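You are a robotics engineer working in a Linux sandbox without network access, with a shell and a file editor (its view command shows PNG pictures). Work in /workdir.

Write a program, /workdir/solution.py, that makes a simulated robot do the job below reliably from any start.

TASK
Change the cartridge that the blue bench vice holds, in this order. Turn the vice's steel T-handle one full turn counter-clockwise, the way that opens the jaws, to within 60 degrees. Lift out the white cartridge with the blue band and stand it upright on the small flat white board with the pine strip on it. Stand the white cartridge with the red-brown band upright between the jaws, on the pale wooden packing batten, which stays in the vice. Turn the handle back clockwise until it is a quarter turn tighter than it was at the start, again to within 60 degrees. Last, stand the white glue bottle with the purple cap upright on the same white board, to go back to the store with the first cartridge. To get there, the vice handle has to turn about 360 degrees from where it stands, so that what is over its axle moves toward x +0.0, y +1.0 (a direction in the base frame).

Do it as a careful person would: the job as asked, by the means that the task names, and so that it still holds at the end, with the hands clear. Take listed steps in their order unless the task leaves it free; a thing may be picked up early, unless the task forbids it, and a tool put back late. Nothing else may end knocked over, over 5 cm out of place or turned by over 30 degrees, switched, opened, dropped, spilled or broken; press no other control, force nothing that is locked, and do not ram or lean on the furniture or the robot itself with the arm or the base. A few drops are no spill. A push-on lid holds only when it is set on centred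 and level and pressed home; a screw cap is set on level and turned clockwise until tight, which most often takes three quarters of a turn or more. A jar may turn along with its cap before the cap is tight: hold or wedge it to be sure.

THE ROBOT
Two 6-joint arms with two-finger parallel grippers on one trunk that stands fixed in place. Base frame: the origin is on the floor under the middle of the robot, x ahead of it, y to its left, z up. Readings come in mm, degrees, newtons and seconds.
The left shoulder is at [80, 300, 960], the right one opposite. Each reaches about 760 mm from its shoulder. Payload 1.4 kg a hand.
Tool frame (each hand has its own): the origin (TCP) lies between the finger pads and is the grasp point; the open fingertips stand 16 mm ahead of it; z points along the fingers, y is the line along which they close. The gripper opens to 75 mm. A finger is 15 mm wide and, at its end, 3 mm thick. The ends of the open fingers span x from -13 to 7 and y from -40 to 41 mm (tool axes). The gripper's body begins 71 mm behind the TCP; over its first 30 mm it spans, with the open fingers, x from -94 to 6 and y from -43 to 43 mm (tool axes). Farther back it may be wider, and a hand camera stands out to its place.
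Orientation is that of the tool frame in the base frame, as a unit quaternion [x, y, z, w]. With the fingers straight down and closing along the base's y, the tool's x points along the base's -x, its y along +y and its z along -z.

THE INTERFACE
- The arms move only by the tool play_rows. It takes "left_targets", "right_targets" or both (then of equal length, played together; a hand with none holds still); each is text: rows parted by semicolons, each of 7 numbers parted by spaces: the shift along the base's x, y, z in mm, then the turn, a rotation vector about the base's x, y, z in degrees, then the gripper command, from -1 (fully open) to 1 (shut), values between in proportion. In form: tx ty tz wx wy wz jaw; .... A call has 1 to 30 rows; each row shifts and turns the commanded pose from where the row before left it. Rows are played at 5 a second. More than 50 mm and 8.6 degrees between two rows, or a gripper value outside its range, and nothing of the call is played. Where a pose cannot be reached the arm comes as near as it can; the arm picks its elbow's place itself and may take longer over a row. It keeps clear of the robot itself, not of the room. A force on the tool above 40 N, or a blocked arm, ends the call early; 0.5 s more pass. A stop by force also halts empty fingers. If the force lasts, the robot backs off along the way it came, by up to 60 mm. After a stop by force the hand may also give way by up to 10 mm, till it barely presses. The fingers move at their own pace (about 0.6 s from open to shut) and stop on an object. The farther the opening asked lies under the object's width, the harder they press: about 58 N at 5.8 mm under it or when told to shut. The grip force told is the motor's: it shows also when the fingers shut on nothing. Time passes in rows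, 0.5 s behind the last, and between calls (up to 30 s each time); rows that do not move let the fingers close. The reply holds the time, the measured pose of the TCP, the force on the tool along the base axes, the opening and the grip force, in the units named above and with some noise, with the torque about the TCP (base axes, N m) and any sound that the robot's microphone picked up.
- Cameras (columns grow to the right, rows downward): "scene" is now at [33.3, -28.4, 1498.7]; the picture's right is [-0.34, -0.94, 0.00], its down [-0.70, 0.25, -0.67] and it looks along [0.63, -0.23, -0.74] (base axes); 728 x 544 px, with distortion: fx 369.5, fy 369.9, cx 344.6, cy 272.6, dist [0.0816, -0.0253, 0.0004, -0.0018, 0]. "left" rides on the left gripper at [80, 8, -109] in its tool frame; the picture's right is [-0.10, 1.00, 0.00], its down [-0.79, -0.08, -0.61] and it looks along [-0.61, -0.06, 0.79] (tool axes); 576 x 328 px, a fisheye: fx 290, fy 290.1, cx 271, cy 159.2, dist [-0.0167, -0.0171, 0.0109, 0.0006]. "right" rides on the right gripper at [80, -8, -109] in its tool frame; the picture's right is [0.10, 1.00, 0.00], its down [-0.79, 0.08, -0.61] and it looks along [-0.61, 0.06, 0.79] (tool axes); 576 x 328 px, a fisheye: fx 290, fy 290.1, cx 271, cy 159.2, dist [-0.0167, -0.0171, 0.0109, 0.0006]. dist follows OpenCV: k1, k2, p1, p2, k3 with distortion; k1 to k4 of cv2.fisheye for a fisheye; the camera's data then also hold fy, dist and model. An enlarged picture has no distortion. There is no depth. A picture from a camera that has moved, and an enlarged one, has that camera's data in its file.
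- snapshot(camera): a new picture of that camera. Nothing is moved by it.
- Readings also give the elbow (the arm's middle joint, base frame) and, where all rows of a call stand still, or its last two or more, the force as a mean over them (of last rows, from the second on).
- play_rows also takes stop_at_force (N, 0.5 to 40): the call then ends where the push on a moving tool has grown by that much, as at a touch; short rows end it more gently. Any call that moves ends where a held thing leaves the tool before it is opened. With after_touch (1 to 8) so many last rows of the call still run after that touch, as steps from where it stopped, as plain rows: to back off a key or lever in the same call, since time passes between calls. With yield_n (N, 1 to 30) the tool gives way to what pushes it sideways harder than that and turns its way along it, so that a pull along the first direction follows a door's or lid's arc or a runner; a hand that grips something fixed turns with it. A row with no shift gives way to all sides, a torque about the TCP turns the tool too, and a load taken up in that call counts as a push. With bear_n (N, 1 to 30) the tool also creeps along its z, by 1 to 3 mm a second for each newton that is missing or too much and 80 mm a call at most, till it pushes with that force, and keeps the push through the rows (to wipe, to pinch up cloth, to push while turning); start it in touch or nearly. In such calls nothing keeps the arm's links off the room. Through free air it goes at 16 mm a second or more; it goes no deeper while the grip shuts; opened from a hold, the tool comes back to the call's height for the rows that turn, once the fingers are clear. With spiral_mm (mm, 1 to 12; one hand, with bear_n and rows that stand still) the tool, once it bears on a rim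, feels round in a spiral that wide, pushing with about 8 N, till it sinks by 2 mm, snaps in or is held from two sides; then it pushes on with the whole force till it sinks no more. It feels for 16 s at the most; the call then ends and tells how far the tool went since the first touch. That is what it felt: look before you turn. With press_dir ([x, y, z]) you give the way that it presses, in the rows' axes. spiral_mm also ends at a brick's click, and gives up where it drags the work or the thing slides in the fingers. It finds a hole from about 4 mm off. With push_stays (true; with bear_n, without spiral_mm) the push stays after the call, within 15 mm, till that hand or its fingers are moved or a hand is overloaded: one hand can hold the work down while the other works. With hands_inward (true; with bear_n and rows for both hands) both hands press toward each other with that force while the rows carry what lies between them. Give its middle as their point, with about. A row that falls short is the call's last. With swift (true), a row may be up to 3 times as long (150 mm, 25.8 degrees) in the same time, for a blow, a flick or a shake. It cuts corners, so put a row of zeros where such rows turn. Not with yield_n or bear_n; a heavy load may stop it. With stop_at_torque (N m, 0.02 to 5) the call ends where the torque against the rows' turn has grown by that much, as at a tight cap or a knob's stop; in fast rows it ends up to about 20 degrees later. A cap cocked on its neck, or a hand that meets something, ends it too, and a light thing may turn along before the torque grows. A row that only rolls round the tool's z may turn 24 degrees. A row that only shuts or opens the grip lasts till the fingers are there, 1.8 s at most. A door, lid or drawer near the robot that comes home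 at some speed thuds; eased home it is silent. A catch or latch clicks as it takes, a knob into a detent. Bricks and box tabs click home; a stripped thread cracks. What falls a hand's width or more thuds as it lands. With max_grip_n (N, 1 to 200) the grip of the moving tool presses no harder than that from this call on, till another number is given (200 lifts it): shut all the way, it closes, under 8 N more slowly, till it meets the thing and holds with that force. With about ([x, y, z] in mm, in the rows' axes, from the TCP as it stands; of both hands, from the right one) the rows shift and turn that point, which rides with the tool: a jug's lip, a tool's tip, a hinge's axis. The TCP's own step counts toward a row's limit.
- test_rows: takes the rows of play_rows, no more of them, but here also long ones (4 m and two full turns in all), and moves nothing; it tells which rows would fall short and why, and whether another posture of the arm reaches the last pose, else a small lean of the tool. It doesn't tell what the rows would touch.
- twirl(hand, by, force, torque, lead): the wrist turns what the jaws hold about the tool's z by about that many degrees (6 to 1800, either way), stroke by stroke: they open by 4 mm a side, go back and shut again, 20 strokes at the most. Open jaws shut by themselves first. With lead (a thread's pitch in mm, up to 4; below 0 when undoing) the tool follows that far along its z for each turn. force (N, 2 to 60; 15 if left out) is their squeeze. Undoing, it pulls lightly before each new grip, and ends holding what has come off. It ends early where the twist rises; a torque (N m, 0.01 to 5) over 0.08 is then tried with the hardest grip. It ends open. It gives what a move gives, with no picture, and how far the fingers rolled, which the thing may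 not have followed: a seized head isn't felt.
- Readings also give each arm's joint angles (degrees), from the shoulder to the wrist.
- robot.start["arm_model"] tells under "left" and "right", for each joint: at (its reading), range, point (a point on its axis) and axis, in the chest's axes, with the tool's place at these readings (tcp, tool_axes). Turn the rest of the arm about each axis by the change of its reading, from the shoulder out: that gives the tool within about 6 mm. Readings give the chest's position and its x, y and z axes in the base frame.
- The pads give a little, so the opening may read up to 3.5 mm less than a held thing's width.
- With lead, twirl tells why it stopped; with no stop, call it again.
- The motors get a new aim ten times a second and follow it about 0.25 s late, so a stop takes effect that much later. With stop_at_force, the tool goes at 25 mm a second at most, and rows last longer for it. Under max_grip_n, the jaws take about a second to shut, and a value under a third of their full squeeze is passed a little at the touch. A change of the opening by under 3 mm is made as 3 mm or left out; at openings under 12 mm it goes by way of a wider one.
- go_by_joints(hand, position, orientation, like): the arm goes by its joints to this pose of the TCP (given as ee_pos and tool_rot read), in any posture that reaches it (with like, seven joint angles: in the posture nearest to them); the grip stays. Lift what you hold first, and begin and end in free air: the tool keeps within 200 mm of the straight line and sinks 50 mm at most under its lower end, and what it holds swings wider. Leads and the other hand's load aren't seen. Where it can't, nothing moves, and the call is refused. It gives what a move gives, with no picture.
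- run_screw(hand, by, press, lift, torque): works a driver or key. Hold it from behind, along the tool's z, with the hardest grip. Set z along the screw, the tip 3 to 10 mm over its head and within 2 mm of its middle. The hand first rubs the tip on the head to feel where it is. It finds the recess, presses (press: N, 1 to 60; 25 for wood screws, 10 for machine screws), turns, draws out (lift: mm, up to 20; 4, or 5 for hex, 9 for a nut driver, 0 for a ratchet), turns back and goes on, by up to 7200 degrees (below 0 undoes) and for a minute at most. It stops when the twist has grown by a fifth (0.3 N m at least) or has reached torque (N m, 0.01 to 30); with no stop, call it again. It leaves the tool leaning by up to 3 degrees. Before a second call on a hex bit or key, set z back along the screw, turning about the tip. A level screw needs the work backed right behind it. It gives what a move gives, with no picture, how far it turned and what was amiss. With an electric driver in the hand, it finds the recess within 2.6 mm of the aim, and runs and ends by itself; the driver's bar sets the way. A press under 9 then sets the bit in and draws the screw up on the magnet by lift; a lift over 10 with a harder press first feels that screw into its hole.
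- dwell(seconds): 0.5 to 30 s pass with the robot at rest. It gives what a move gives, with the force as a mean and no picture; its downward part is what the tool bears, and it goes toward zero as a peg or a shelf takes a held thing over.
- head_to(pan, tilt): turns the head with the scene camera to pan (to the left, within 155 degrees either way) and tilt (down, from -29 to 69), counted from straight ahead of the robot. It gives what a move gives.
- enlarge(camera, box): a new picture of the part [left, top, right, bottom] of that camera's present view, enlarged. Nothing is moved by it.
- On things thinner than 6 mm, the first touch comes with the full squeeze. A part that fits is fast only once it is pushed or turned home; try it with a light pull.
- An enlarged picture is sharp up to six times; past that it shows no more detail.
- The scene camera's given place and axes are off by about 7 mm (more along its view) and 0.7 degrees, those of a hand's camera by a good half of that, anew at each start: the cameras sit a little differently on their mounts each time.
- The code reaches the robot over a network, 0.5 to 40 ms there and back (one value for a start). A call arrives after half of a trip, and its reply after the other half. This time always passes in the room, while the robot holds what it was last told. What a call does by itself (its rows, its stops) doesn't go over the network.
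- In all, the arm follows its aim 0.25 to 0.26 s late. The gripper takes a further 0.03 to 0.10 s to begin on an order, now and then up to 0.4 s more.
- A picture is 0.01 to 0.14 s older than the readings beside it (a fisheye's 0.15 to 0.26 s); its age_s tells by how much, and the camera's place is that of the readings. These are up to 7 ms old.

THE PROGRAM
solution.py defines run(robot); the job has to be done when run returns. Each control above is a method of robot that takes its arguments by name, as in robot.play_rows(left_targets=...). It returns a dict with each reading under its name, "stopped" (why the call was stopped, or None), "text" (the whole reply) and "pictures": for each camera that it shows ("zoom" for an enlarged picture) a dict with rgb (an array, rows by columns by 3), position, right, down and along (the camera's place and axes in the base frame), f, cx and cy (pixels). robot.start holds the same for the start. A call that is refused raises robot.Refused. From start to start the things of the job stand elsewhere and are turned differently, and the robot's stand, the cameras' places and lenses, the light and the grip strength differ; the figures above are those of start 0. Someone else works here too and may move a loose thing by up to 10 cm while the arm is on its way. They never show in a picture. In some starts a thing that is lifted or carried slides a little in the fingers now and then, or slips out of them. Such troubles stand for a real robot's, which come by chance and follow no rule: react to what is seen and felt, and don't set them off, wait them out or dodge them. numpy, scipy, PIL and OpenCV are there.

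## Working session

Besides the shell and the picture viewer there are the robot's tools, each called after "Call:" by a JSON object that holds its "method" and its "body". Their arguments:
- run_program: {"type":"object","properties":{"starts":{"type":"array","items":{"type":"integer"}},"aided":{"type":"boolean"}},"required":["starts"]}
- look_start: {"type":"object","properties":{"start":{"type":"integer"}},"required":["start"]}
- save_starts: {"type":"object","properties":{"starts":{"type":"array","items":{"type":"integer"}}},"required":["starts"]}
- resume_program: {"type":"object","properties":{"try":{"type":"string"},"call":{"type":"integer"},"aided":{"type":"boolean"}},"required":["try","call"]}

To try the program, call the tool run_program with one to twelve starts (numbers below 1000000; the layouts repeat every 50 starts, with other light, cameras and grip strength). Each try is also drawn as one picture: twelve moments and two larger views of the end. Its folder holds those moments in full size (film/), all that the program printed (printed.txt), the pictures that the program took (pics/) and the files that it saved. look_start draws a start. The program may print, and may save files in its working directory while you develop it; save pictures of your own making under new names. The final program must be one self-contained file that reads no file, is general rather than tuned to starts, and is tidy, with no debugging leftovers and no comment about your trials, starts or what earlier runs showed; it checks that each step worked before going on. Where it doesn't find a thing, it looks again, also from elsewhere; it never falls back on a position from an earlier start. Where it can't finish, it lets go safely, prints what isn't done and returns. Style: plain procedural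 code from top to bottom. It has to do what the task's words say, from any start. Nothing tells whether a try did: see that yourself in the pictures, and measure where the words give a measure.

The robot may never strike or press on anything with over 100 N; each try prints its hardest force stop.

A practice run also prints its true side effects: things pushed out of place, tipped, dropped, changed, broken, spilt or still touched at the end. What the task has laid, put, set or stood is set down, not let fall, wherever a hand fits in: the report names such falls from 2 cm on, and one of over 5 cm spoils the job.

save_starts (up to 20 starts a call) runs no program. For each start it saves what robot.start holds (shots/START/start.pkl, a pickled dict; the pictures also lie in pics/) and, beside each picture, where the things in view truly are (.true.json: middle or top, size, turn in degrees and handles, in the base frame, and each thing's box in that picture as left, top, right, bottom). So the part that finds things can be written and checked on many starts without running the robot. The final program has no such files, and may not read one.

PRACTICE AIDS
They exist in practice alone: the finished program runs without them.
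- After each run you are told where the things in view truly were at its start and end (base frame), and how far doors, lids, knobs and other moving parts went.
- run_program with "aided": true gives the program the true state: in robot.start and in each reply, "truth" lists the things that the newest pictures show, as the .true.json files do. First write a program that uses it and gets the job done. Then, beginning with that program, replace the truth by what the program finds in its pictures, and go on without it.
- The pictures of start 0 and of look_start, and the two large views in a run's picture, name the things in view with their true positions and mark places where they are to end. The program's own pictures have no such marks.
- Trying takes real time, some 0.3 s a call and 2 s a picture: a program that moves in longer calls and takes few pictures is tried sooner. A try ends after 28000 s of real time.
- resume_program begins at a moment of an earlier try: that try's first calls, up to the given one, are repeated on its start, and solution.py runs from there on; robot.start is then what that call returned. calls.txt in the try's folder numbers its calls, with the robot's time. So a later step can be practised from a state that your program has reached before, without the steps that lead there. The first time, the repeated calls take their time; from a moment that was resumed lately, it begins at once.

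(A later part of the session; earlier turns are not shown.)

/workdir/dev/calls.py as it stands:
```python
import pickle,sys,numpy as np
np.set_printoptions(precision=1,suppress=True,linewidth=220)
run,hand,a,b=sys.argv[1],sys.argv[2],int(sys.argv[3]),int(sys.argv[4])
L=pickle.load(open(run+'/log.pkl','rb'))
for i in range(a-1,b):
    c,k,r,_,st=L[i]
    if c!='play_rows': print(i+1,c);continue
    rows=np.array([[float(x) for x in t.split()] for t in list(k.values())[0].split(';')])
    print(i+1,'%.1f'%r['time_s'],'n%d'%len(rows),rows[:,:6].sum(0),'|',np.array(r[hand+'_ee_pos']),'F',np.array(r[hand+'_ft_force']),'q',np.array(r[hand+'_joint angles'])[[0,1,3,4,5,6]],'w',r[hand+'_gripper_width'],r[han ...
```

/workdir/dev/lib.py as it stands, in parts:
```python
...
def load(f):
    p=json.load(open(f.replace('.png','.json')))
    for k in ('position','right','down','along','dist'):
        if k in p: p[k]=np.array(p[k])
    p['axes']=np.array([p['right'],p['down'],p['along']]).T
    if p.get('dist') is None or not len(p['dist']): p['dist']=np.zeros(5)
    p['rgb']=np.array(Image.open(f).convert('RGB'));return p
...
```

```bash
cd /workdir; python3 dev/calls.py runs/034_start40 right 150 196 | cut -c1-230; python3 - <<'E'
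import pickle
L=pickle.load(open('/workdir/runs/034_start40/log.pkl','rb'))
for i in (159,160,161,162):
    print(i+1,L[i][1]); print(L[i][2]['text'][:400])
E
```

```text
150 266.9 n30 [ 640.5  636.4 -224.1    5.5    0.9  128. ] | [ 559.5  -86.8 1011.4] F [-4.1 -2.8  0.4] q [25.8 19.1 94.9  4.8 98.3 -1. ] w 74.6 0.1  []
151 269.4 n10 [-158.7  289.9   50.7   16.3  -13.4   36.7] | [ 403.9  202.2 1065.7] F [0.2 0.4 1.8] q [ 55.8  24.8  92.6 -20.2  90.7   0. ] w 74.6 0.1  []
152 270.6 n3 [-0.7 -2.3 -7.6 -0.4  0.4  0.3] | [ 402.5  201.1 1059.9] F [ 0.1 -0.3  0.7] q [ 55.8  24.8  93.7 -20.8  90.6   0. ] w 74.6 0.0  []
153 snapshot
154 272.2 n4 [-2.2 25.9  8.3  3.8 -2.   0.3] | [ 399.8  224.5 1058.9] F [-2.5 -5.3 -0.1] q [ 57.4  28.6  91.1 -25.1  91.5   0.6] w 74.6 0.1  []
155 273.3 n3 [ 0.4  2.   7.5  0.7 -0.5 -0.2] | [ 400.5  227.2 1066.8] F [-2.7 -3.9 -0.6] q [ 57.5  28.8  90.2 -25.5  91.5   0.5] w 74.6 0.0  []
156 snapshot
157 275.2 n5 [31.1 48.8 -6.   1.2 -0.7 -0.5] | [ 432.2  275.6 1067.5] F [-2.8 -5.3 -0.5] q [ 57.7  42.1  70.5 -21.3  92.4   0.5] w 74.6 0.1  []
158 276.4 n3 [-0.5  0.3 -5.3 -0.5  0.3  0.2] | [ 432.1  276.5 1062.2] F [-5.2 -8.9 -0.2] q [ 57.7  42.6  70.1 -20.5  92.4   0.5] w 74.6 0.1  []
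159 277.7 n3 [0. 0. 0. 0. 0. 0.] | [ 431.2  277.3 1062.1] F [-3.6 -6.5  0.2] q [ 57.8  42.6  70.1 -20.5  92.4   0.6] w 45.8 53.6  []
160 280.7 n11 [ 0.2 -1.8 90.5  7.1 -4.5 -0. ] | [ 432.5  277.7 1085.7] F [ -7.  -11.5  -8.7] q [ 57.7  42.3  64.4 -13.9  92.3   0.4] w 45.7 53.9  []
161 282.7 n5 [-0.7 -1.4  9.2  0.5 -0.2 -0. ] | [ 430.6  275.2 1063.3] F [ 0.2  1.5 -1.9] q [57.7 43.3 62.7 -7.6 92.2  0.9] w 45.7 54.4 stopped in row 5 (right hand): the arm was blocked; the comm []
162 284.9 n6 [-0.4 -1.3 28.9  3.9 -2.7 -0.1] | [ 431.5  276.1 1061.7] F [-1.8 -2.6 -1.9] q [57.7 43.4 63.7 -9.5 92.4  1. ] w 45.7 53.8 stopped in row 6 (right hand): the arm was blocked; the comm []
163 286.6 n6 [-1.1 -1.9 29.8  3.3 -2.3  0. ] | [ 431.5  276.  1063.9] F [ 3.4  6.2 -0.2] q [ 57.7  43.2  64.  -10.   92.4   0.7] w 45.6 53.4  []
164 288.9 n6 [-1.  -1.7 27.9  3.1 -2.1  0.1] | [ 430.2  275.5 1061.4] F [-1.1 -1.2 -1.1] q [57.7 43.1 64.3 -9.7 92.3  0.8] w 45.6 52.8 stopped in row 6 (right hand): the arm was blocked; the comm []
165 291.1 n8 [-0.2 -2.1 37.8  4.7 -3.3 -0.1] | [ 430.3  274.3 1063.8] F [ 2.3  4.4 -2.8] q [ 57.7  42.6  65.3 -11.1  92.4   0.6] w 45.6 53.2  []
166 293.4 n6 [ 0.  -0.3 28.   2.9 -1.9  0. ] | [ 428.9  272.9 1061.1] F [-1.3 -3.1 -1.8] q [57.7 42.6 64.2 -8.1 92.2  0.6] w 45.6 53.0 stopped in row 6 (right hand): the arm was blocked; the comm []
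167 295.6 n6 [ 0.8  0.4 30.8  4.1 -2.6 -0. ] | [ 428.9  272.5 1060.7] F [ 0.1 -0.1 -0.9] q [57.7 42.6 64.1 -7.7 92.2  0.6] w 45.6 53.2 stopped in row 6 (right hand): the arm was blocked; the comm []
168 297.3 n6 [ 0.8  0.7 31.2  4.2 -2.7 -0.1] | [ 429.4  272.2 1062.4] F [ 3.6  6.6 -0.8] q [57.7 42.5 64.  -7.8 92.3  0.5] w 45.6 53.1  []
169 299.5 n6 [ 0.5  1.  29.8  4.2 -2.6 -0.1] | [ 429.1  272.9 1060.9] F [-1.9 -1.5  0.1] q [57.7 42.6 64.6 -8.8 92.2  0.6] w 45.6 53.2 stopped in row 6 (right hand): the arm was blocked; the comm []
170 301.8 n8 [ 0.7  0.3 38.9  5.6 -3.5 -0.1] | [ 430.1  273.2 1063.5] F [ 3.4  4.9 -1. ] q [ 57.7  42.3  65.8 -11.2  92.4   0.4] w 45.6 52.6  []
171 304.0 n6 [ 0.1  0.5 28.4  3.1 -1.8  0.1] | [ 428.7  273.  1060.8] F [-2.1 -1.9 -1. ] q [57.8 42.7 63.8 -7.4 92.3  0.6] w 45.6 52.4 stopped in row 6 (right hand): the arm was blocked; the comm []
172 306.3 n6 [ 1.   0.2 31.2  4.4 -2.8 -0.2] | [ 429.5  272.9 1060.4] F [-1.2 -1.1 -1. ] q [57.7 42.7 64.3 -8.4 92.3  0.6] w 45.6 52.2 stopped in row 6 (right hand): the arm was blocked; the comm []
173 308.0 n6 [ 0.4  0.4 31.3  4.  -2.6  0.1] | [ 429.9  272.4 1061.9] F [ 2.8  4.8 -0.1] q [57.7 42.6 64.  -7.9 92.3  0.5] w 45.5 52.6  []
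174 309.7 n6 [ 0.   0.8 30.2  4.2 -2.5  0.1] | [ 431.6  274.1 1071.3] F [ 7.5 12.  -2.1] q [57.7 42.5 63.8 -9.5 92.4  0.3] w 45.5 52.9  []
175 312.3 n7 [-1.2  0.  27.6  4.3 -2.5  0.2] | [ 430.1  274.8 1061. ] F [-1.  -0.6 -1.4] q [ 57.7  42.9  64.7 -10.   92.1   0.5] w 45.6 52.5 stopped in row 7 (right hand): the arm was blocked; the comm []
176 314.5 n6 [ 0.  -0.9 30.5  3.4 -2.1 -0.2] | [ 429.9  273.9 1059.8] F [-1.5 -2.4 -2.2] q [57.7 42.9 64.1 -8.6 92.1  0.5] w 45.5 52.7 stopped in row 6 (right hand): the arm was blocked; the comm []
177 316.2 n6 [ 0.  -0.4 31.8  4.  -2.5 -0.1] | [ 430.5  273.6 1061.7] F [ 4.6  6.  -0.6] q [57.6 42.9 64.  -8.5 92.1  0.4] w 45.5 53.0  []
178 318.5 n6 [-0.4 -0.1 30.2  4.  -2.3 -0.1] | [ 429.7  274.4 1059.8] F [-1.3 -1.9 -1.1] q [57.7 42.9 64.5 -9.3 92.1  0.7] w 45.5 52.3 stopped in row 6 (right hand): the arm was blocked; the comm []
179 320.2 n6 [ 0.2 -0.8 31.6  3.8 -2.5 -0.1] | [ 429.8  274.  1061.8] F [ 4.7  5.6 -0.4] q [57.7 42.7 64.5 -9.3 92.2  0.6] w 45.5 52.2  []
180 322.9 n8 [ 0.1 -0.7 37.7  5.3 -3.3 -0.1] | [ 430.7  274.4 1059.9] F [-2.4 -1.8 -1.2] q [ 57.7  42.8  65.4 -11.   92.3   0.6] w 45.5 52.5 stopped in row 8 (right hand): the arm was blocked; the comm []
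181 324.7 n6 [-0.5 -0.6 31.3  3.2 -2.1 -0. ] | [ 430.3  273.  1061.2] F [ 2.2  4.  -0.8] q [57.7 42.7 64.3 -8.7 92.3  0.4] w 45.5 52.3  []
182 326.9 n6 [-0.2  0.4 30.6  4.  -2.3  0. ] | [ 430.   273.7 1059.4] F [-2.2 -1.6 -0.4] q [57.7 42.8 64.7 -9.4 92.2  0.5] w 45.5 52.4 stopped in row 6 (right hand): the arm was blocked; the comm []
183 329.1 n6 [-0.  -0.2 31.9  3.7 -2.3 -0. ] | [ 429.2  272.7 1058.7] F [-0.5 -0.7 -0.8] q [57.7 42.8 64.  -7.6 92.2  0.5] w 45.5 52.3 stopped in row 6 (right hand): the arm was blocked; the comm []
184 330.8 n6 [ 0.5  0.4 32.9  4.4 -2.7 -0.1] | [ 430.3  272.9 1060.9] F [ 4.1  7.  -0.7] q [57.7 42.7 64.4 -8.9 92.3  0.4] w 45.5 52.8  []
185 333.6 n8 [-0.5  0.3 38.8  5.6 -3.3  0. ] | [ 429.8  273.8 1059.2] F [-0.5 -1.7 -1.7] q [ 57.7  42.7  65.4 -10.3  92.3   0.6] w 45.5 52.7 stopped in row 8 (right hand): the arm was blocked; the comm []
186 335.3 n6 [ 0.2 -0.2 32.   3.5 -2.2  0. ] | [ 429.8  273.1 1061. ] F [ 3.1  5.4 -1.1] q [57.7 42.6 64.8 -9.3 92.3  0.5] w 45.4 51.7  []
187 337.5 n6 [ 0.2  0.3 30.7  3.7 -2.3 -0. ] | [ 428.9  273.2 1058.7] F [-2.4 -3.2 -0.7] q [57.7 42.7 64.7 -8.7 92.2  0.6] w 45.5 52.2 stopped in row 6 (right hand): the arm was blocked; the comm []
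188 339.8 n6 [ 0.8  0.1 32.7  4.1 -2.6 -0.1] | [ 429.   272.3 1058.3] F [-0.1 -0.4 -0.5] q [57.7 42.7 64.3 -7.9 92.2  0.6] w 45.4 52.0 stopped in row 6 (right hand): the arm was blocked; the comm []
189 341.5 n6 [ 0.7  0.7 33.2  4.3 -2.8 -0. ] | [ 429.   272.3 1060.3] F [ 3.1  4.2 -1.1] q [57.7 42.5 64.5 -8.3 92.2  0.5] w 45.4 51.9  []
190 344.2 n11 [ -0.6  -0.9 -31.7  -4.1   2.6   0. ] | [ 429.1  272.2 1058.5] F [-0.6 -2.1 -1.3] q [57.7 42.6 64.9 -8.7 92.2  0.6] w 45.4 51.8  []
191 346.9 n11 [ -1.7  -2.7 -31.3  -4.1   2.6   0. ] | [ 428.3  272.2 1056.8] F [-0.5 -1.4  1.7] q [57.7 42.6 64.6 -8.  92.1  0.7] w 45.4 52.7  []
192 348.3 n3 [0. 0. 0. 0. 0. 0.] | [ 428.8  272.7 1059.2] F [1.9 2.6 1.5] q [57.7 42.6 64.6 -8.2 92.2  0.6] w 75.0 0.0  []
193 350.0 n6 [-47.4 -69.6  11.8   5.7  -3.7   0.1] | [ 381.3  201.2 1035.2] F [ 3.1  4.8 -0.8] q [ 58.   24.6 104.4 -35.7  92.5   0.6] w 75.0 0.1  []
194 358.2 n30 [  52.6 -876.8   99.5  -14.7   16.4 -101. ] | [ 435.5 -678.7 1129.4] F [-2.1  2.2 -5.1] q [-45.4  16.3  73.   27.3  89.9   1.1] w 75.0 0.1  []
195 361.7 n15 [-509.8  -43.    95.5    3.3    1.7  -61.8] | [ -75.9 -725.2 1232.2] F [ 1.9  0.  -3. ] q [-107.8   12.3   48.4   59.3   89.9    0.3] w 75.0 0.1  []
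196 head_to
160 {'right_targets': '0.178 0.281 6.060 0.785 -0.493 -0.001 1.000; 0.242 0.381 10.486 1.356 -0.852 -0.001 1.000; 0.126 0.197 11.069 1.427 -0.897 -0.001 1.000; -0.006 -0.013 11.096 1.427 -0.897 -0.001 1.000; -0.129 -0.208 10.559 1.356 -0.852 -0.001 1.000; -0.113 -0.181 6.118 0.785 -0.493 -0.000 1.000; -0.021 -0.402 6.432 0.000 -0.004 -0.000 1.000; -0.040 -0.701 11.110 -0.000 -0.006 -0.000 1.000; -0.046 -0.710 11.109 -0.001 -0.006 -0.000 1.000; -0.029 -0.415 6.432 -0.001 -0.003 -0.000 1.000; 0.000 0.000 0.000 0.000 0.000 0.000 1.000'}
time_s: 280.7
left_ee_pos: [-78.0, 718.0, 1238.6]
left_tool_rot: [0.701, -0.497, -0.411, -0.304]
left_ft_force: [1.1, 0.1, -0.3]
left_ft_torque: [0.05, -0.02, 0.02]
left_gripper_width: 74.6
left_grasp_force: 0.0
left_joint angles: [-108.5, 10.0, 0.0, 50.7, 57.8, 89.8, 1.0]
left_elbow: [38.9, 361.9, 1219.9]
right_ee_pos: [432.5, 277.7, 1085.7]
right_tool_rot: [-0.335, 0.642, 0.322, 0.609]
right_ft_
161 {'right_targets': '-0.346 -0.682 4.614 0.255 -0.102 -0.007 1.000; -0.347 -0.684 4.614 0.255 -0.102 -0.007 1.000; 0.000 0.000 10.000 0.000 0.000 0.000 1.000; -0.000 -0.000 -10.000 -0.000 -0.000 -0.000 1.000; 0.000 0.000 0.000 0.000 0.000 0.000 1.000'}
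time_s: 282.7
left_ee_pos: [-78.0, 718.1, 1238.7]
left_tool_rot: [0.701, -0.497, -0.411, -0.304]
left_ft_force: [0.3, 0.3, 0.6]
left_ft_torque: [-0.04, -0.04, -0.02]
left_gripper_width: 74.6
left_grasp_force: 0.0
left_joint angles: [-108.5, 10.0, 0.0, 50.7, 57.8, 89.8, 1.0]
left_elbow: [38.9, 361.9, 1219.9]
right_ee_pos: [430.6, 275.2, 1063.3]
right_tool_rot: [-0.35, 0.672, 0.307, 0.576]
right_ft_
162 {'right_targets': '-0.096 -0.326 7.746 1.043 -0.723 -0.039 1.000; -0.191 -0.602 13.378 1.804 -1.250 -0.068 1.000; -0.125 -0.371 7.744 1.045 -0.724 -0.039 1.000; 0.000 0.000 10.000 0.000 0.000 0.000 1.000; -0.000 -0.000 -10.000 -0.000 -0.000 -0.000 1.000; 0.000 0.000 0.000 0.000 0.000 0.000 1.000'}
time_s: 284.9
left_ee_pos: [-78.0, 718.0, 1238.6]
left_tool_rot: [0.701, -0.497, -0.411, -0.304]
left_ft_force: [0.6, -0.8, -0.4]
left_ft_torque: [0.0, 0.04, 0.01]
left_gripper_width: 74.6
left_grasp_force: 0.1
left_joint angles: [-108.5, 10.0, 0.0, 50.7, 57.8, 89.8, 1.0]
left_elbow: [38.9, 361.9, 1219.9]
right_ee_pos: [431.5, 276.1, 1061.7]
right_tool_rot: [-0.346, 0.668, 0.309, 0.582]
right_ft_f
163 {'right_targets': '-0.272 -0.492 7.997 0.879 -0.630 0.002 1.000; -0.489 -0.880 13.810 1.518 -1.088 0.004 1.000; -0.294 -0.527 7.994 0.879 -0.630 0.002 1.000; 0.000 0.000 10.000 0.000 0.000 0.000 1.000; -0.000 -0.000 -10.000 -0.000 -0.000 -0.000 1.000; 0.000 0.000 0.000 0.000 0.000 0.000 1.000'}
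time_s: 286.6
left_ee_pos: [-78.0, 718.1, 1238.6]
left_tool_rot: [0.701, -0.497, -0.411, -0.304]
left_ft_force: [-1.1, 0.2, -0.6]
left_ft_torque: [0.01, 0.03, 0.0]
left_gripper_width: 74.6
left_grasp_force: 0.1
left_joint angles: [-108.5, 10.0, 0.0, 50.7, 57.8, 89.8, 1.0]
left_elbow: [38.9, 361.9, 1219.9]
right_ee_pos: [431.5, 276.0, 1063.9]
right_tool_rot: [-0.346, 0.666, 0.309, 0.585]
right_ft_f
```

```bash
cd /workdir; for d in runs/03[2]_start* runs/030_start* runs/027_start* runs/026_start*; do echo -n "$d $(grep -c 'STOP.*blocked' $d/notes.txt 2>/dev/null); "; done; echo; python3 dev/calls.py runs/034_start41 left 240 263 | cut -c1-230; tail -42 runs/034_start41/notes.txt | cut -c1-180 | head -30
```

```text
runs/032_start122 0; runs/032_start127 0; runs/032_start133 0; runs/032_start138 0; runs/032_start188 0; runs/032_start238 0; runs/032_start80 0; runs/032_start81 0; runs/032_start87 0; runs/032_start89 0; runs/030_start138 0; runs/030_start38 0; runs/030_start83 0; runs/030_start88 0; runs/027_start102 1; runs/027_start106 0; runs/027_start116 1; runs/027_start117 0; runs/027_start118 0; runs/027_start119 1; runs/027_start121 1; runs/027_start67 0; runs/026_start53 0; runs/026_start56 0; runs/026_start60 0; runs/026_start61 0; runs/026_start67 0; 
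240 snapshot
241 head_to
242 enlarge
243 390.1 n5 [ 1.   0.1  1.   0.  -0.1  0.2] | [ 599.2   55.4 1084.2] F [ 2.  -0.1 -2.3] q [ 17.6  22.7  93.9 -21.8  64.8  -0.2] w 44.5 60.0  []
244 392.8 n11 [  2.9  -0.8 -59.3  -0.1  -0.5   0.2] | [ 600.1   55.  1027.9] F [ 1.   0.7 -1.4] q [ 17.7  26.9 102.1 -35.1  65.2  -0.3] w 44.5 59.5  []
245 394.8 n7 [ 14.9 -12.6  -1.2  -0.    0.5  -0.2] | [ 615.5   42.8 1020. ] F [-3.5  1.5 -3.9] q [ 18.5  31.2  96.5 -32.7  65.8  -0.3] w 44.5 60.5  []
246 396.3 n5 [-0.6 -0.1  4.5 -0.1 -0.3  0.1] | [ 615.7   42.8 1021.1] F [ 1.7 -0.8 -3.5] q [ 18.5  31.1  96.1 -32.   65.8  -0.3] w 44.5 60.2  []
247 397.8 n5 [-0.7 -0.1  3.6 -0.2 -0.4  0.1] | [ 615.8   42.4 1021.6] F [ 3.9 -1.2 -4. ] q [ 18.6  31.1  96.2 -32.3  66.2  -0.3] w 44.5 59.8  []
248 399.4 n5 [-0.8  0.2  3.2 -0.1 -0.4 -0. ] | [ 615.4   41.9 1025.5] F [ 3.8 -0.7 -3.8] q [ 18.6  30.8  96.6 -33.3  66.2  -0.3] w 44.5 60.2  []
249 402.0 n8 [ 19.1 -19.3   1.9  -0.2   0.4  -0. ] | [ 626.2   23.2 1012. ] F [-0.3  0.  -3.1] q [ 20.1  35.1  88.7 -25.2  66.9   0.2] w 44.5 59.9 stopped in row 8 (left hand): the arm was blocked; the comma []
250 403.8 n6 [ 5.7  0.2 12.4 -0.9 -3.1  0.5] | [ 630.2   25.  1012.8] F [-2.5  0.6 -1.8] q [ 19.9  35.6  88.6 -26.5  67.3  -0.1] w 44.5 59.4  []
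251 405.3 n5 [ 2.6 -1.4 11.2 -0.8 -2.3  0.1] | [ 632.1   24.5 1014.4] F [-2.1  1.1 -2.7] q [ 20.1  35.8  88.6 -27.6  68.   -0.3] w 44.5 59.9  []
252 407.4 n5 [ 1.3 -1.1  9.5 -0.6 -1.6 -0.3] | [ 632.2   22.6 1011.6] F [-0.3  0.2 -1.5] q [ 20.1  36.3  87.8 -26.6  67.4   0.4] w 44.5 59.7 stopped in row 5 (left hand): the arm was blocked; the comma []
253 408.9 n5 [ 1.1  0.5 12.  -0.5 -2.5  0.1] | [ 632.4   23.3 1012.4] F [ 3.3 -1.1  0.4] q [ 20.   36.3  88.1 -27.4  67.3   0.3] w 44.5 59.8  []
254 411.1 n8 [-18.1  19.8  12.   -0.4  -2.8   0.2] | [ 615.1   41.6 1013. ] F [ 3.5 -1.6 -2. ] q [ 18.8  31.6  96.4 -31.7  66.4  -0.8] w 44.5 59.8  []
255 412.6 n5 [-0.7  1.1 10.3 -0.7 -1.  -0.1] | [ 613.1   43.  1013.7] F [ 4.7 -2.  -3.1] q [ 18.7  31.   97.  -31.6  66.3  -0.7] w 44.5 59.3  []
256 414.1 n5 [ 0.8 -0.   9.9 -0.7 -1.2 -0.2] | [ 614.1   43.9 1017.1] F [ 4.5 -1.8 -4. ] q [ 18.6  30.9  96.7 -31.5  66.4  -0.6] w 44.5 59.7  []
257 415.7 n5 [ 0.2 -0.8  7.1 -0.6 -1.  -0.2] | [ 614.1   43.7 1018.8] F [ 3.4 -1.6 -5.1] q [ 18.5  30.8  96.6 -31.6  66.1  -0.4] w 44.5 59.9  []
258 417.2 n5 [ 0.3 -0.8  5.7 -0.4 -0.8 -0.1] | [ 615.7   43.5 1024.3] F [ 2.  -0.9 -4.8] q [ 18.4  30.8  96.2 -32.2  65.9  -0.2] w 44.5 59.8  []
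259 419.1 n7 [-16.   11.9  -0.3  -0.   -0.3  -0.1] | [ 600.5   54.4 1029.1] F [ 3.  -1.5 -3.7] q [ 17.7  26.9 101.9 -34.7  65.2  -0.3] w 44.5 60.1  []
260 420.7 n5 [-0.5  0.6 -3.2  0.1  0.4 -0.1] | [ 599.5   55.3 1026.7] F [ 0.8 -0.7 -3.2] q [ 17.6  26.9 102.4 -35.3  65.   -0.3] w 44.5 59.8  []
261 423.4 n11 [-2.3  0.7 59.3  0.3  0.5  0. ] | [ 599.5   55.9 1081.5] F [ 2.6 -1.4 -4.2] q [ 17.6  22.9  94.3 -22.2  65.   -0.3] w 44.5 59.8  []
262 424.9 n5 [-0.1 -0.4  3.3 -0.1 -0.4  0. ] | [ 599.8   54.9 1084.5] F [ 4.6 -1.5 -3.8] q [ 17.7  22.8  93.6 -21.4  65.1  -0.3] w 44.5 59.6  []
263 426.6 n5 [-1.5  0.4  1.  -0.1 -0.5  0. ] | [ 599.6   55.2 1083.3] F [ 5.1 -1.3 -3.7] q [ 17.7  22.8  94.1 -22.   65.2  -0.5] w 44.5 59.6  []
600 bottle {'merit': np.float64(42.79302685818194), 'hand': 'left', 'pitch': 34.0, 'yaw': np.float64(42.25323115450958), 'slope': 34, 'spot': (-1, 105)}
602 hand left bottle [23.7 -0.5 12.7 -1.2 -2.9  0.1  5. ] 0.40 True
606 board [723.8 221.1  44.6] [723.8 221.4  44.4] 0.65
608 stands blue [679.2 178.8 877. ] [-0.2 -0.2 -5.4] 0.50 True
610 stands red [668.   -7.2 823. ] [-0.4  0.3  0.5] 0.51 True
612 stands bottle [566.7 342.1 860. ] [ 0.2  0.1 46.8] 0.47 True
612 bottle {'merit': np.float64(42.77242193694431), 'hand': 'left', 'pitch': 34.0, 'yaw': np.float64(42.26325618222986), 'slope': 34, 'spot': (-1, 105)}
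614 hand left bottle [18.8 -2.  12.4 -1.  -3.1 -1.   3.3] 0.40 True
616 hand left bottle [18.7  2.7 14.9 -1.3 -3.3 -1.   0.3] 0.27 True
622   again 45.20 45.90
622   gripped 45.90 [ -3.9  26.3  95.2   9.2  36.7 -30.9] 42.26 46.81
624    lifted [ 1.3 -0.2  3.3]
624  carry bottle [604.6 251.6 877. ] -34.63 31 2
626    off [-0.2  1.1  1.7]
627 sag 40 -9.00
627 hover bottle left (array([61.7,  4.2, 38.3]), array([[-0.5, -0. ,  0.9],
       [-0.1,  1. , -0. ],
       [-0.9, -0.1, -0.5]])) [613.1 245.6 938.6]
629 held left bottle [18.7  2.7 14.9] [15.8 -9.5 17.5 -2.1  3.6] 0.62
631 board [723.8 221.4  44.4] [723.6 221.   44.6] 0.53
635    off [-0.5 -0.5  0.8]
638    off [ 0.7 -0.1  1.1]
639    lower 15.74 5.80 1.32
640    lower 15.77 1.10 -0.66
640    stands off [-2.6  0.4 -1.8]
645 board [723.8 221.4  44.4] [723.5 221.4  44.6] 0.66
647 stands blue [679.  178.6 877. ] [ 0.2  0.3 -7.7] 0.51 True
649 stands red [667.6  -6.9 823. ] [ 0.4 -0.3  1. ] 0.52 True
651 stands bottle [602.  252.1 877. ] [-16.5 -11.5 132.3] 0.06 False
659 stands bottle [488.5 363.4 860. ] [  8.6 -19.1  65.3] 0.07 False
```

```bash
cd /workdir; cat > dev/lag.py <<'E'
import pickle,sys,glob,os,numpy as np
from scipy.spatial.transform import Rotation as R
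np.set_printoptions(precision=1,suppress=True,linewidth=220)
out=[]
for d in sorted(glob.glob('runs/0[23][0-9]_start*')):
    if not os.path.exists(d+'/log.pkl'): continue
    L=pickle.load(open(d+'/log.pkl','rb'))
    cmd={'left':np.array([400.,300,890]),'right':np.array([400.,-300,890])}
    rot={h:R.from_quat([0,1,0,0]) for h in cmd}; ok={h:True for h in cmd}; last={h:cmd[h].copy() for h in cmd}
    for i,e in enumerate(L):
        c,k,r=e[:3]
        if c!='play_rows': continue
        for key in k:
            if not key.endswith('_targets'): continue
            h=key.split('_')[0]
            rows=np.array([[float(x) for x in t.split()] for t in k[key].split(';')])
            st=r.get('stopped') or ''
            n=len(rows)
            if 'row' in st:
                try:n=int(st.split('row ')[1].split()[0])
                except: pass
            for w in rows[:n]:
                cmd[h]=cmd[h]+w[:3]; rot[h]=R.from_rotvec(w[3:6],degrees=True)*rot[h]
            m=np.array(r[h+'_ee_pos']); mr=R.from_quat(r[h+'_tool_rot'])
            if ok[h]:
                load=e[4].get('load') if len(e)>4 else None
                out.append((d,i+1,h,cmd[h]-m,cmd[h]-last[h],np.degrees((rot[h]*mr.inv()).magnitude()),st,load,n,len(rows),np.array(r[h+'_joint angles'])[[0,1,3,4,5,6]],r[h+'_gripper_width']))
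            if st: ok[h]=False
            last[h]=m
pickle.dump(out,open('dev/lag.pkl','wb'))
free=[o for o in out if not o[6]]
print(len(free))
e=np.array([o[3] for o in free if o[7] is None and o[11]>60]);print('empty mean',e.mean(0),e.std(0))
ld=[o for o in free if o[7]]
print('loaded lag pct',np.percentile([np.linalg.norm(o[3]) for o in ld],[50,75,90,95,99,100]))
print('loaded rot pct',np.percentile([o[5] for o in ld],[50,75,90,95,99,100]))
for o in sorted(free,key=lambda o:-np.linalg.norm(o[3]))[:25]: print(o[0][5:],o[1],o[2],o[3],'%.0f'%np.linalg.norm(o[3]),'%.1f'%o[5],o[7],o[8],o[10])
print()
for o in out:
    if 'blocked' in o[6]: print(o[0][5:],o[1],o[2],'after',o[3],'vs before',o[4],'%.1f'%o[5],o[7],o[8],o[9],o[10],o[11])
E
python3 dev/lag.py
```

```text
6582
empty mean [42.7 47.8  9.1] [119.5 137.8  29. ]
loaded lag pct [ 62.3 114.6 391.  460.2 648.1 779.2]
loaded rot pct [ 5.6  7.5  9.  14.5 76.  92.1]
030_start38 237 left [-668.9  386.8  100.6] 779 92.1 bottle 9 [-75.7 -21.9 141.    4.2 105.   14.4]
030_start38 252 left [-674.1  377.6   69.3] 776 91.0 None 24 [-137.8   45.8   16.2   20.7   90.    -0.9]
030_start38 219 left [-672.7  377.8   80.1] 776 91.4 None 19 [ 18.4 -28.7  82.5  86.6 145.6  67.1]
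030_start38 220 left [-672.2  378.    74.4] 775 90.6 None 29 [-137.9   42.4   24.7   16.1   90.7    0.6]
030_start38 251 left [-671.   376.7   84.1] 774 91.4 None 6 [-81.   -6.4 119.9  37.3  40.3 -46.8]
030_start38 246 left [-667.7  380.    84.8] 773 91.8 bottle 10 [-68.6   1.  121.7  14.2  47.1 -32.3]
030_start38 235 left [-669.9  377.1   77.5] 773 90.8 None 5 [-75.8 -19.1 147.2  -4.3 105.1  14.2]
030_start38 236 left [-670.2  376.5   77.2] 773 90.8 None 3 [-75.8 -19.1 147.2  -4.6 104.9  14. ]
030_start38 233 left [-670.3  376.2   74.7] 772 90.7 None 4 [-68.5 -35.2 146.   15.  111.1  17.8]
030_start38 250 left [-673.3  372.4   66. ] 772 89.8 None 3 [-69.2   1.1 122.4  14.3  46.5 -32.9]
030_start38 249 left [-672.9  372.4   66.4] 772 89.8 bottle 6 [-69.2   1.1 122.4  14.3  46.5 -32.9]
030_start38 253 left [-670.3  373.    83. ] 772 91.4 None 3 [-137.9   41.    30.6   13.4   90.2    0. ]
030_start38 247 left [-665.2  381.1   85.8] 771 91.7 bottle 5 [-69.3   1.  122.3  14.3  46.5 -32.8]
030_start38 245 left [-666.2  379.    87.4] 771 92.0 bottle 5 [-68.   -3.7 117.7  22.9  47.1 -31.8]
030_start38 248 left [-668.7  376.9   76.1] 771 90.8 bottle 6 [-69.3   1.1 122.4  14.3  46.5 -33.1]
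030_start38 239 left [-665.6  379.3   85.8] 771 91.9 bottle 6 [-67.8  -3.8 117.5  23.1  47.1 -31.6]
030_start38 231 left [-668.6  374.7   75.9] 770 91.1 None 24 [-66.2 -37.5 140.3  25.6 113.9  17.9]
030_start38 238 left [-664.1  378.5   85.6] 769 91.7 bottle 24 [-68.4  -4.2 116.4  23.4  47.  -31.6]
030_start38 218 left [-417.2  548.9   62.7] 692 64.2 None 30 [-7.5 46.3 15.7 49.2 89.9 33.6]
023_start19 44 right [ 506.2  418.2 -112.3] 666 110.8 None 4 [ 27.5  49.6  79.4  41.7 111.5  69.9]
023_start19 62 right [ 514.5  406.3 -110.8] 665 109.0 None 6 [ 27.1  48.   76.4  46.1 111.6  69.4]
023_start19 45 right [ 518.1  401.1 -111.3] 665 108.1 None 6 [ 26.4  46.9  76.3  46.7 112.1  68.6]
023_start19 61 right [ 499.6  421.7 -116. ] 664 111.5 None 4 [ 27.6  51.1  78.3  41.5 110.9  69.7]
023_start19 43 right [ 497.2  420.6 -114.9] 661 111.6 None 4 [ 27.6  51.2  80.   39.5 111.5  69.8]
032_start188 266 left [-579.   312.4   38.8] 659 75.7 None 24 [-137.7   45.1   16.    20.2   90.1   -0.9]

024_start65 137 left after [  14.5 -107.5   89.3] vs before [  15.6 -108.7  126.3] 11.5 blue 14 14 [ 35.3  46.   68.8 -24.4 101.2  -2.4] 44.8
024_start69 216 right after [ 112.1 -117.3   90. ] vs before [ 110.5 -112.1   92.2] 35.4 None 5 5 [ 22.   50.3  64.8  57.1 103.2  64.3] 18.5
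024_start73 100 right after [ 1.1  2.8 87.5] vs before [  3.5   1.9 125.4] 12.5 blue 14 14 [ 15.   36.8  84.7 -30.8  70.6  -2.1] 45.6
025_start69 15 right after [ -76.8 -212.6  130.1] vs before [ -77.2 -208.7  133.7] 30.1 None 5 5 [ 22.2  49.5  65.4  56.5 104.2  63.7] 18.9
027_start102 253 right after [101.2 -87.4  87.5] vs before [100.1 -84.4  89. ] 27.6 None 5 5 [ 13.8  44.   77.   48.9 103.4  57.8] 18.5
027_start116 212 right after [ 113.4 -122.    95.3] vs before [ 114.1 -120.3  101.5] 37.2 None 5 5 [ 21.9  52.5  61.2  59.7 106.2  64.4] 18.3
027_start119 219 right after [ 91.6 -95.9  63. ] vs before [ 102.8 -103.5   75.4] 29.3 None 5 5 [ 20.6  49.5  63.   57.1 105.9  62.6] 18.6
027_start121 281 right after [ 97.1 -82.5  74.2] vs before [110.1 -94.   87.3] 30.6 None 5 5 [ 11.6  46.4  69.5  53.8 105.   55.9] 18.5
034_start40 161 right after [ 2.5  2.8 98. ] vs before [ 0.6  0.3 75.6] 14.8 red 5 5 [57.7 43.3 62.7 -7.6 92.2  0.9] 45.7
034_start41 144 left after [92.  -0.2 89.1] vs before [ 92.3   0.7 125.9] 11.2 blue 14 14 [28.5 47.4 59.1 -9.1 91.5  0.5] 45.1
```

```bash
cd /workdir; python3 - <<'E'
import pickle,numpy as np
np.set_printoptions(precision=1,suppress=True,linewidth=220)
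out=pickle.load(open('dev/lag.pkl','rb'))
for o in out:
    if o[0].endswith('034_start40') and (88<=o[1]<=115 or 150<=o[1]<=161): print(o[1],o[2],o[3],'%.1f'%o[5],o[7],o[8],o[10],o[11])
# lag of loaded calls where x/y are in sync
ld=[o for o in out if o[7] and not o[6] and np.hypot(*o[3][:2])<15]
print(len(ld),np.percentile([o[3][2] for o in ld],[5,25,50,75,90,95,99,100]))
for o in sorted(ld,key=lambda o:-o[3][2])[:25]: print(o[0][5:],o[1],o[2],o[3],'%.1f'%o[5],o[7],o[8],o[10])
E
ls dev
```

```text
88 left [  24.  -109.7   -1. ] 0.7 None 30 [ 20.   11.9  79.4 -17.9  81.4  -3.8] 75.0
89 left [  21.1 -109.    -3.1] 0.9 None 10 [ 31.3  27.6  97.6 -27.9  89.8   0. ] 75.0
90 left [  21.3 -108.8   -2.1] 1.1 None 3 [ 31.5  28.4  97.9 -28.7  89.9   0. ] 75.0
92 left [  23.  -110.4    4.7] 0.4 None 4 [ 31.6  34.6  94.5 -31.3  89.9   0.6] 75.0
93 left [  22.3 -109.5    2.7] 0.3 None 3 [ 31.6  34.6  93.6 -31.4  89.9   1.1] 75.0
95 left [  22.2 -109.3   -0.1] 1.2 None 5 [ 31.7  47.8  73.1 -25.   89.9   1. ] 75.0
96 left [  21.7 -108.5    0.2] 1.0 None 3 [ 31.7  48.   72.6 -24.6  90.    1. ] 45.7
97 left [  19.5 -107.8   66.2] 7.6 blue 14 [ 31.6  46.   62.1 -11.9  90.    1.1] 45.7
98 left [  19.6 -107.4   61.2] 7.7 blue 5 [31.7 44.8 61.  -9.6 90.   1.1] 45.6
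99 left [  19.2 -103.7   50.8] 6.8 blue 13 [ 25.1  39.4  63.3  -5.8 119.9   4.4] 45.6
100 left [  20.2 -103.2   54.1] 7.1 blue 6 [ 24.9  39.1  65.5  -7.4 119.8   4.4] 45.6
106 left [  20.  -104.8   50.8] 6.9 blue 5 [ 24.7  39.1  64.5  -6.8 119.8   4.6] 45.6
107 left [  20.1 -105.5   47.9] 6.4 blue 5 [ 24.7  39.1  64.8  -7.4 119.9   4.6] 45.6
108 left [  21.  -105.6   48.6] 6.6 blue 5 [ 24.8  39.1  65.1  -7.2 119.9   4.6] 45.6
109 left [  24.9 -106.9   34.7] 5.3 blue 10 [ 23.4  40.2  70.5 -15.2 118.6   4.5] 45.6
110 left [  25.8 -107.2   37.1] 5.7 blue 5 [ 23.3  41.3  70.8 -15.3 118.3   4.2] 45.6
111 left [  24.4 -106.6   12.6] 1.2 blue 10 [ 23.3  41.6  71.1 -15.7 118.2   4.1] 45.6
112 left [  21.5 -105.1  -15.1] 3.1 blue 10 [ 23.4  41.8  70.7 -15.2 118.2   4.1] 45.6
113 left [  21.6 -104.9  -16.5] 3.3 None 3 [ 23.4  41.7  70.7 -15.3 118.2   4.2] 74.6
114 left [  19.  -107.2   13.5] 2.1 None 6 [ 28.1  27.2  98.4 -27.2 122.7   4.7] 74.6
115 left [  21.4 -109.9   12.7] 2.8 None 30 [-74.4  10.9  61.3  37.3  98.3   1.9] 74.6
150 right [4.7 3.4 2.6] 0.3 None 30 [25.8 19.1 94.9  4.8 98.3 -1. ] 74.6
151 right [ 1.6  4.3 -1. ] 0.9 None 10 [ 55.8  24.8  92.6 -20.2  90.7   0. ] 74.6
152 right [ 2.3  3.  -2.8] 1.0 None 3 [ 55.8  24.8  93.7 -20.8  90.6   0. ] 74.6
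154 right [2.8 5.5 6.5] 0.5 None 4 [ 57.4  28.6  91.1 -25.1  91.5   0.6] 74.6
155 right [2.4 4.8 6.1] 0.7 None 3 [ 57.5  28.8  90.2 -25.5  91.5   0.5] 74.6
157 right [ 1.9  5.2 -0.6] 0.9 None 5 [ 57.7  42.1  70.5 -21.3  92.4   0.5] 74.6
158 right [ 1.5  4.6 -0.6] 0.6 None 3 [ 57.7  42.6  70.1 -20.5  92.4   0.5] 74.6
159 right [ 2.4  3.8 -0.5] 0.7 None 3 [ 57.8  42.6  70.1 -20.5  92.4   0.6] 45.8
160 right [ 1.3  1.7 66.4] 8.6 red 11 [ 57.7  42.3  64.4 -13.9  92.3   0.4] 45.7
161 right [ 2.5  2.8 98. ] 14.8 red 5 [57.7 43.3 62.7 -7.6 92.2  0.9] 45.7
615 [-8.9 23.1 36.5 47.2 54.6 61.1 69.9 78.4]
024_start65 197 right [-0.6  3.3 78.4] 9.6 red 11 [53.9 49.6 54.8 -9.1 89.6  3.3]
032_start81 202 right [ 1.1 -0.5 74.7] 6.1 red 11 [ 55.7  52.5  53.4 -14.9  91.5   2.8]
027_start121 208 right [-1.2  2.6 73.1] 9.2 red 11 [ 59.8  53.   53.8 -16.9  91.1   2.4]
024_start25 165 right [ 8.   3.  72.9] 9.3 red 11 [ 21.9  35.6  92.9 -33.1  89.1   1.1]
032_start81 203 right [-0.5 -2.  70.5] 5.8 red 5 [ 55.7  52.4  50.6 -13.4  91.5   2.8]
027_start102 178 right [-2.6 -2.4 70.3] 6.0 red 5 [ 61.5  45.8  59.6 -11.8  91.3   2.5]
027_start121 209 right [-2.7  1.  70. ] 9.3 red 5 [ 59.8  52.9  51.  -14.5  91.1   2.4]
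027_start102 177 right [-2.1 -0.6 69.2] 5.5 red 11 [ 61.5  45.9  61.7 -13.4  91.4   2.2]
024_start25 166 right [ 5.   2.3 68.1] 9.2 red 5 [ 21.9  34.7  91.  -31.   89.2   1. ]
032_start81 204 right [-0.8 -2.6 67.9] 5.9 red 18 [ 30.6  34.   81.4 -25.4  92.6   2.6]
024_start25 148 right [ 2.5  2.3 67.7] 8.7 red 11 [ 62.5  44.2  64.4 -12.6 101.6   2.2]
032_start81 205 right [ 0.4 -3.2 67.4] 6.4 red 5 [ 30.6  33.   82.7 -25.5  92.6   2.6]
024_start65 198 right [ 0.8  3.6 67.2] 9.3 red 18 [ 27.9  26.9  89.8 -21.5  91.9   3.5]
024_start65 199 right [ 1.6  3.1 67. ] 9.0 red 5 [ 27.8  26.5  91.4 -22.7  91.8   3.5]
032_start81 119 right [ 0.9 -0.8 66.7] 7.8 blue 14 [ 20.9  49.3  56.  -10.9  90.9   2.6]
034_start40 160 right [ 1.3  1.7 66.4] 8.6 red 11 [ 57.7  42.3  64.4 -13.9  92.3   0.4]
024_start25 149 right [ 0.4  0.  66.3] 8.7 red 5 [ 62.5  44.1  62.1 -11.  101.6   2.2]
027_start121 112 right [ 2.7  2.7 66.1] 8.1 blue 14 [ 19.   39.1  74.8 -17.8  90.9   1.2]
032_start80 150 right [ 8.5  7.  64. ] 9.1 red 11 [48.6 42.1 63.8  2.8 80.3 -0.5]
032_start81 120 right [ 0.1 -0.2 63.9] 7.9 blue 5 [20.8 48.2 55.4 -9.1 90.9  2.6]
024_start65 95 right [ 3.8  3.6 63. ] 7.6 blue 14 [18.7 41.3 64.3 -1.3 89.8  2.1]
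032_start127 148 left [14.5 -1.7 63. ] 10.6 red 5 [ 41.5  38.9  78.9 -10.2  84.5  -1. ]
027_start106 129 left [ 9.9 -5.2 62.8] 9.1 red 11 [ 2.7 18.9 97.1 -8.3 80.1 -0.5]
032_start80 151 right [ 7.6  5.9 62.7] 9.5 red 5 [48.6 42.  61.4  4.9 80.1 -0.5]
027_start102 180 right [-0.6 -2.9 62.5] 5.8 red 5 [ 28.9  24.5  92.3 -23.9  92.8   2.6]
P4.pkl
base.py
build.sh
calls.py
cam.py
cam_part.py
dbg.py
e1.py
e2.py
e3.py
e4.py
e5.py
e6.py
e7.py
e8.py
final.sh
final_v1.py
final_v2.py
gaps.py
handfit0.pkl
handfit1.pkl
k0.py
kin.py
lag.pkl
lag.py
lib.py
mk_rock.py
mont.py
mounts.pkl
runs.py
runs2.py
s1.py
s2.py
s3.py
s4.py
s5.py
s6.py
shape.py
sight.pkl
sum.sh
t1.py
t10.py
t11.py
t12.py
t2.py
t20.py
t21.py
t22.py
t23.py
t24.py
t3.py
t4.py
t5.py
t6.py
t7.py
t8.py
t9.py
tags.py
truthjob.py
u1.py
u2.py
u3.py
u4.py
u5.py
u6.py
u7.py
v1.py
v10.py
v11.py
v12.py
v13.py
v14.py
v15.py
v2.py
v3.py
v4.py
v5.py
v6.py
v7.py
v8.py
v9.py
w1.py
w2.py
w3.py
w4.py
x19.py
xfake.py
xjam.tpl
xsearch.py
```

```bash
cd /workdir; cat > solution.py <<'E'
import numpy as np
np.set_printoptions(precision=1,suppress=True,linewidth=200)
def run(robot):
    S={'cmd':np.array(robot.start['right_ee_pos'])+[2.4,3.8,-0.5]}
    def go(tag,rows):
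        rows=np.array(rows,float).reshape(-1,6)
        r=robot.play_rows(right_targets='; '.join(' '.join('%.3f'%x for x in (*w,1)) for w in rows))
        S['cmd']=S['cmd']+rows[:,:3].sum(0)
        m=np.array(r['right_ee_pos'])
        print(tag,len(rows),'t %.1f'%r['time_s'],m,'lag',S['cmd']-m,'F',np.array(r['right_ft_force']),r['stopped'])
        return r['stopped']
    up=np.array([0,0,1.,0.13,-0.082,0]); z=np.array([0,0,1.,0,0,0]); O=np.zeros(6)
    # load taken up in small steps with long rests
    for i in range(14):
        if go('step',[ (up if i<11 else z)*5]+[O]*6): return
    for i in range(8):
        if go('step',[z*5]+[O]*8): return
E
```

```text
(no output)
```

Call:
{"method": "resume_program", "body": {"try": "034_start40", "call": 159}}

```text
start 40: the program ran to its end; ended at 292 s after 7 calls; force stops 0; side effects: adhesive is still touched; picture: runs/035_start40/film.png
truly, at the start (base frame, mm): vice handle middle [538.0, -183.0, 777.0], turned to 720.0 degrees (shut 0.0, open 4900.0); silicone cartridge middle [637.0, -55.0, 940.0], turned 45.0 degrees; cleated board middle [725.0, 151.0, 868.0], turned 135.0 degrees; adhesive cartridge middle [440.0, 259.0, 977.0], turned 42.0 degrees; pale batten middle [652.0, -70.0, 808.0], turned 45.0 degrees; glue bottle middle [575.0, 293.0, 947.0], turned 30.0 degrees; vice jaw middle [623.0, -98.0, 813.0], slid to 6.0 (shut -2.0, open 55.0); pine cleat middle [725.0, 151.0, 886.0], turned 135.0 degrees
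truly, at the end (base frame, mm): vice handle middle [536.0, -186.0, 777.0], turned to 363.9 degrees (shut 0.0, open 4900.0); silicone cartridge middle [681.0, 108.0, 995.0], turned 82.0 degrees; cleated board middle [725.0, 151.0, 868.0], turned 135.0 degrees; adhesive cartridge middle [441.0, 258.0, 978.0], turned 42.0 degrees; pale batten middle [652.0, -70.0, 808.0], turned 45.0 degrees; glue bottle middle [575.0, 293.0, 947.0], turned 30.0 degrees; left cleat screw middle [676.0, 201.0, 884.0], slid to 26.0 (shut -1.0, open 27.0); pine cleat middle [725.0, 151.0, 886.0], turned 135.0 degrees; back right carcass screw middle [883.0, 317.0, 1023.0], slid to 0.0 (shut -1.0, open 23.0)
truly, parts that move: vice handle turns from 0 (shut) to 4900 (open) degrees: 720 at the start, 363.9 to 720 on the way, 363.9 at the end; vice jaw slides from -2 (shut) to 55 (open) mm: 6 at the start, 2 to 6 on the way, 2 at the end; back right carcass screw slides from -1 (shut) to 23 (open) mm: 0 at the start, 0 to 0 on the way, 0 at the end; left cleat screw slides from -1 (shut) to 27 (open) mm: 26 at the start, 26 to 26 on the way, 26 at the end
step 7 t 279.6 [ 431.3  277.1 1062.2] lag [2.2 3.9 4.2] F [-1.3 -2.7 -0.4] None
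step 7 t 281.6 [ 431.2  277.2 1062.4] lag [2.3 3.8 9. ] F [-1.  -1.3  0.2] None
step 7 t 283.5 [ 431.2  277.2 1062.9] lag [ 2.3  3.8 13.5] F [0.2 1.1 1.4] None
step 7 t 285.4 [ 431.1  277.3 1063.2] lag [ 2.4  3.7 18.2] F [1.7 1.2 1.3] None
step 7 t 287.3 [ 431.3  277.2 1063.7] lag [ 2.2  3.8 22.7] F [1.2 2.6 0.3] None
step 7 t 289.2 [ 431.3  277.2 1063.9] lag [ 2.2  3.8 27.5] F [1.7 1.  0.1] None
step 7 t 291.7 [ 431.4  277.  1062.7] lag [ 2.1  4.  33.7] F [-0.6 -0.7 -0.3] stopped in row 7 (right hand): the arm was blocked; the commanded pose is now the measured one
```

```bash
cd /workdir; python3 - <<'E'
s=open('solution.py').read()
s=s[:s.index('    # load taken')]+'''
    go('lift',[up*11]*5+[z*12]*5+[O])
    for i in range(3):
        if go('rest',[O]*8): return
    for i in range(3):
        if go('rest1',[O]): return
    for i in range(4):
        if go('step',[z*3]+[O]*6): return
    for i in range(4):
        if go('nudge',[z*2,z*2,z*10,z*-10,O]): return
    for i in range(22):
        if go('down',[z*-4]+[O]*4): return
'''
open('solution.py','w').write(s)
E
```

```text
(no output)
```

Call:
{"method": "resume_program", "body": {"try": "034_start40", "call": 159}}

```text
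start 40: the program ran to its end; ended at 299 s after 12 calls; force stops 0; side effects: adhesive is still touched; adhesive does not stay where it was left; picture: runs/036_start40/film.png
truly, at the start (base frame, mm): vice handle middle [538.0, -183.0, 777.0], turned to 720.0 degrees (shut 0.0, open 4900.0); silicone cartridge middle [637.0, -55.0, 940.0], turned 45.0 degrees; cleated board middle [725.0, 151.0, 868.0], turned 135.0 degrees; adhesive cartridge middle [440.0, 259.0, 977.0], turned 42.0 degrees; pale batten middle [652.0, -70.0, 808.0], turned 45.0 degrees; glue bottle middle [575.0, 293.0, 947.0], turned 30.0 degrees; vice jaw middle [623.0, -98.0, 813.0], slid to 6.0 (shut -2.0, open 55.0); pine cleat middle [725.0, 151.0, 886.0], turned 135.0 degrees
truly, at the end (base frame, mm): vice handle middle [536.0, -186.0, 777.0], turned to 363.9 degrees (shut 0.0, open 4900.0); silicone cartridge middle [681.0, 108.0, 995.0], turned 82.0 degrees; cleated board middle [725.0, 151.0, 868.0], turned 135.0 degrees; adhesive cartridge middle [436.0, 255.0, 1016.0], turned 42.0 degrees; pale batten middle [652.0, -70.0, 808.0], turned 45.0 degrees; glue bottle middle [575.0, 293.0, 947.0], turned 30.0 degrees; left cleat screw middle [676.0, 201.0, 884.0], slid to 26.0 (shut -1.0, open 27.0); pine cleat middle [725.0, 151.0, 886.0], turned 135.0 degrees; front right carcass screw middle [756.0, 444.0, 1023.0], slid to 0.0 (shut -1.0, open 23.0); back right carcass screw middle [883.0, 317.0, 1023.0], slid to 0.0 (shut -1.0, open 23.0)
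truly, parts that move: vice handle turns from 0 (shut) to 4900 (open) degrees: 720 at the start, 363.9 to 720 on the way, 363.9 at the end; vice jaw slides from -2 (shut) to 55 (open) mm: 6 at the start, 6 to 6 on the way, 6 at the end; left cleat screw slides from -1 (shut) to 27 (open) mm: 26 at the start, 26 to 26 on the way, 26 at the end; back right carcass screw slides from -1 (shut) to 23 (open) mm: 0 at the start, 0 to 0 on the way, 0 at the end; front right carcass screw slides from -1 (shut) to 23 (open) mm: 0 at the start, 0 to 0 on the way, 0 at the end
lift 11 t 280.4 [ 432.9  277.8 1120.2] lag [ 0.6  3.2 56.2] F [ -6.5 -11.7  -9.4] None
rest 8 t 282.5 [ 432.8  277.9 1120.5] lag [ 0.7  3.1 55.9] F [-4.5 -7.2 -7. ] None
rest 8 t 284.7 [ 432.7  278.1 1120.6] lag [ 0.8  2.9 55.8] F [-4.5 -7.  -7.8] None
rest 8 t 286.8 [ 432.6  278.2 1120.7] lag [ 0.9  2.8 55.7] F [-3.7 -7.6 -5.8] None
rest1 1 t 287.5 [ 432.7  278.4 1120.3] lag [ 0.8  2.6 56.1] F [-3.9 -8.1 -7.5] None
rest1 1 t 288.2 [ 432.7  278.4 1120.3] lag [ 0.8  2.6 56.1] F [-4.1 -8.2 -7.2] None
rest1 1 t 288.9 [ 432.7  278.5 1120.3] lag [ 0.8  2.5 56.1] F [-4.6 -8.  -6.8] None
step 7 t 290.9 [ 432.9  279.  1122.5] lag [ 0.6  2.  56.9] F [-3.3 -5.2 -5.8] None
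step 7 t 292.8 [ 432.1  279.4 1125.6] lag [ 1.4  1.6 56.8] F [-3.6 -8.2 -6.6] None
step 7 t 294.7 [ 432.5  279.5 1127.2] lag [ 1.   1.5 58.2] F [-3.3 -7.4 -6.2] None
step 7 t 296.6 [ 433.1  279.6 1133.1] lag [ 0.4  1.4 55.3] F [-5.8 -8.1 -6.8] None
nudge 5 t 298.7 [ 432.   278.8 1100. ] lag [ 1.5  2.2 92.4] F [ 0.9  1.  -1.7] stopped in row 5 (right hand): the arm was blocked; the commanded pose is now the measured one
```

```bash
cd /workdir; python3 - <<'E'
s=open('solution.py').read()
s=s[:s.index("    go('lift'")]+'''
    go('lift',[up*11]*5+[z*12]*5+[O])
    x=np.array([-0.53,-0.85,0,0,0,0]); y=np.array([0.85,-0.53,0,0,0,0])
    for i in range(2):
        if go('nudge0',[z*10,z*-10,O]): return
    for i in range(2):
        if go('side',[y*10,y*10,O]): return
    for i in range(2):
        if go('side back',[y*-10,y*-10,O]): return
    for i in range(4):
        if go('down',[z*-6]+[O]*2): return
    for i in range(25):
        if go('step',[z*2]+[O]*2): return
    for i in range(8):
        if go('step5',[z*5]+[O]*2): return
'''
open('solution.py','w').write(s)
E
```

```text
(no output)
```

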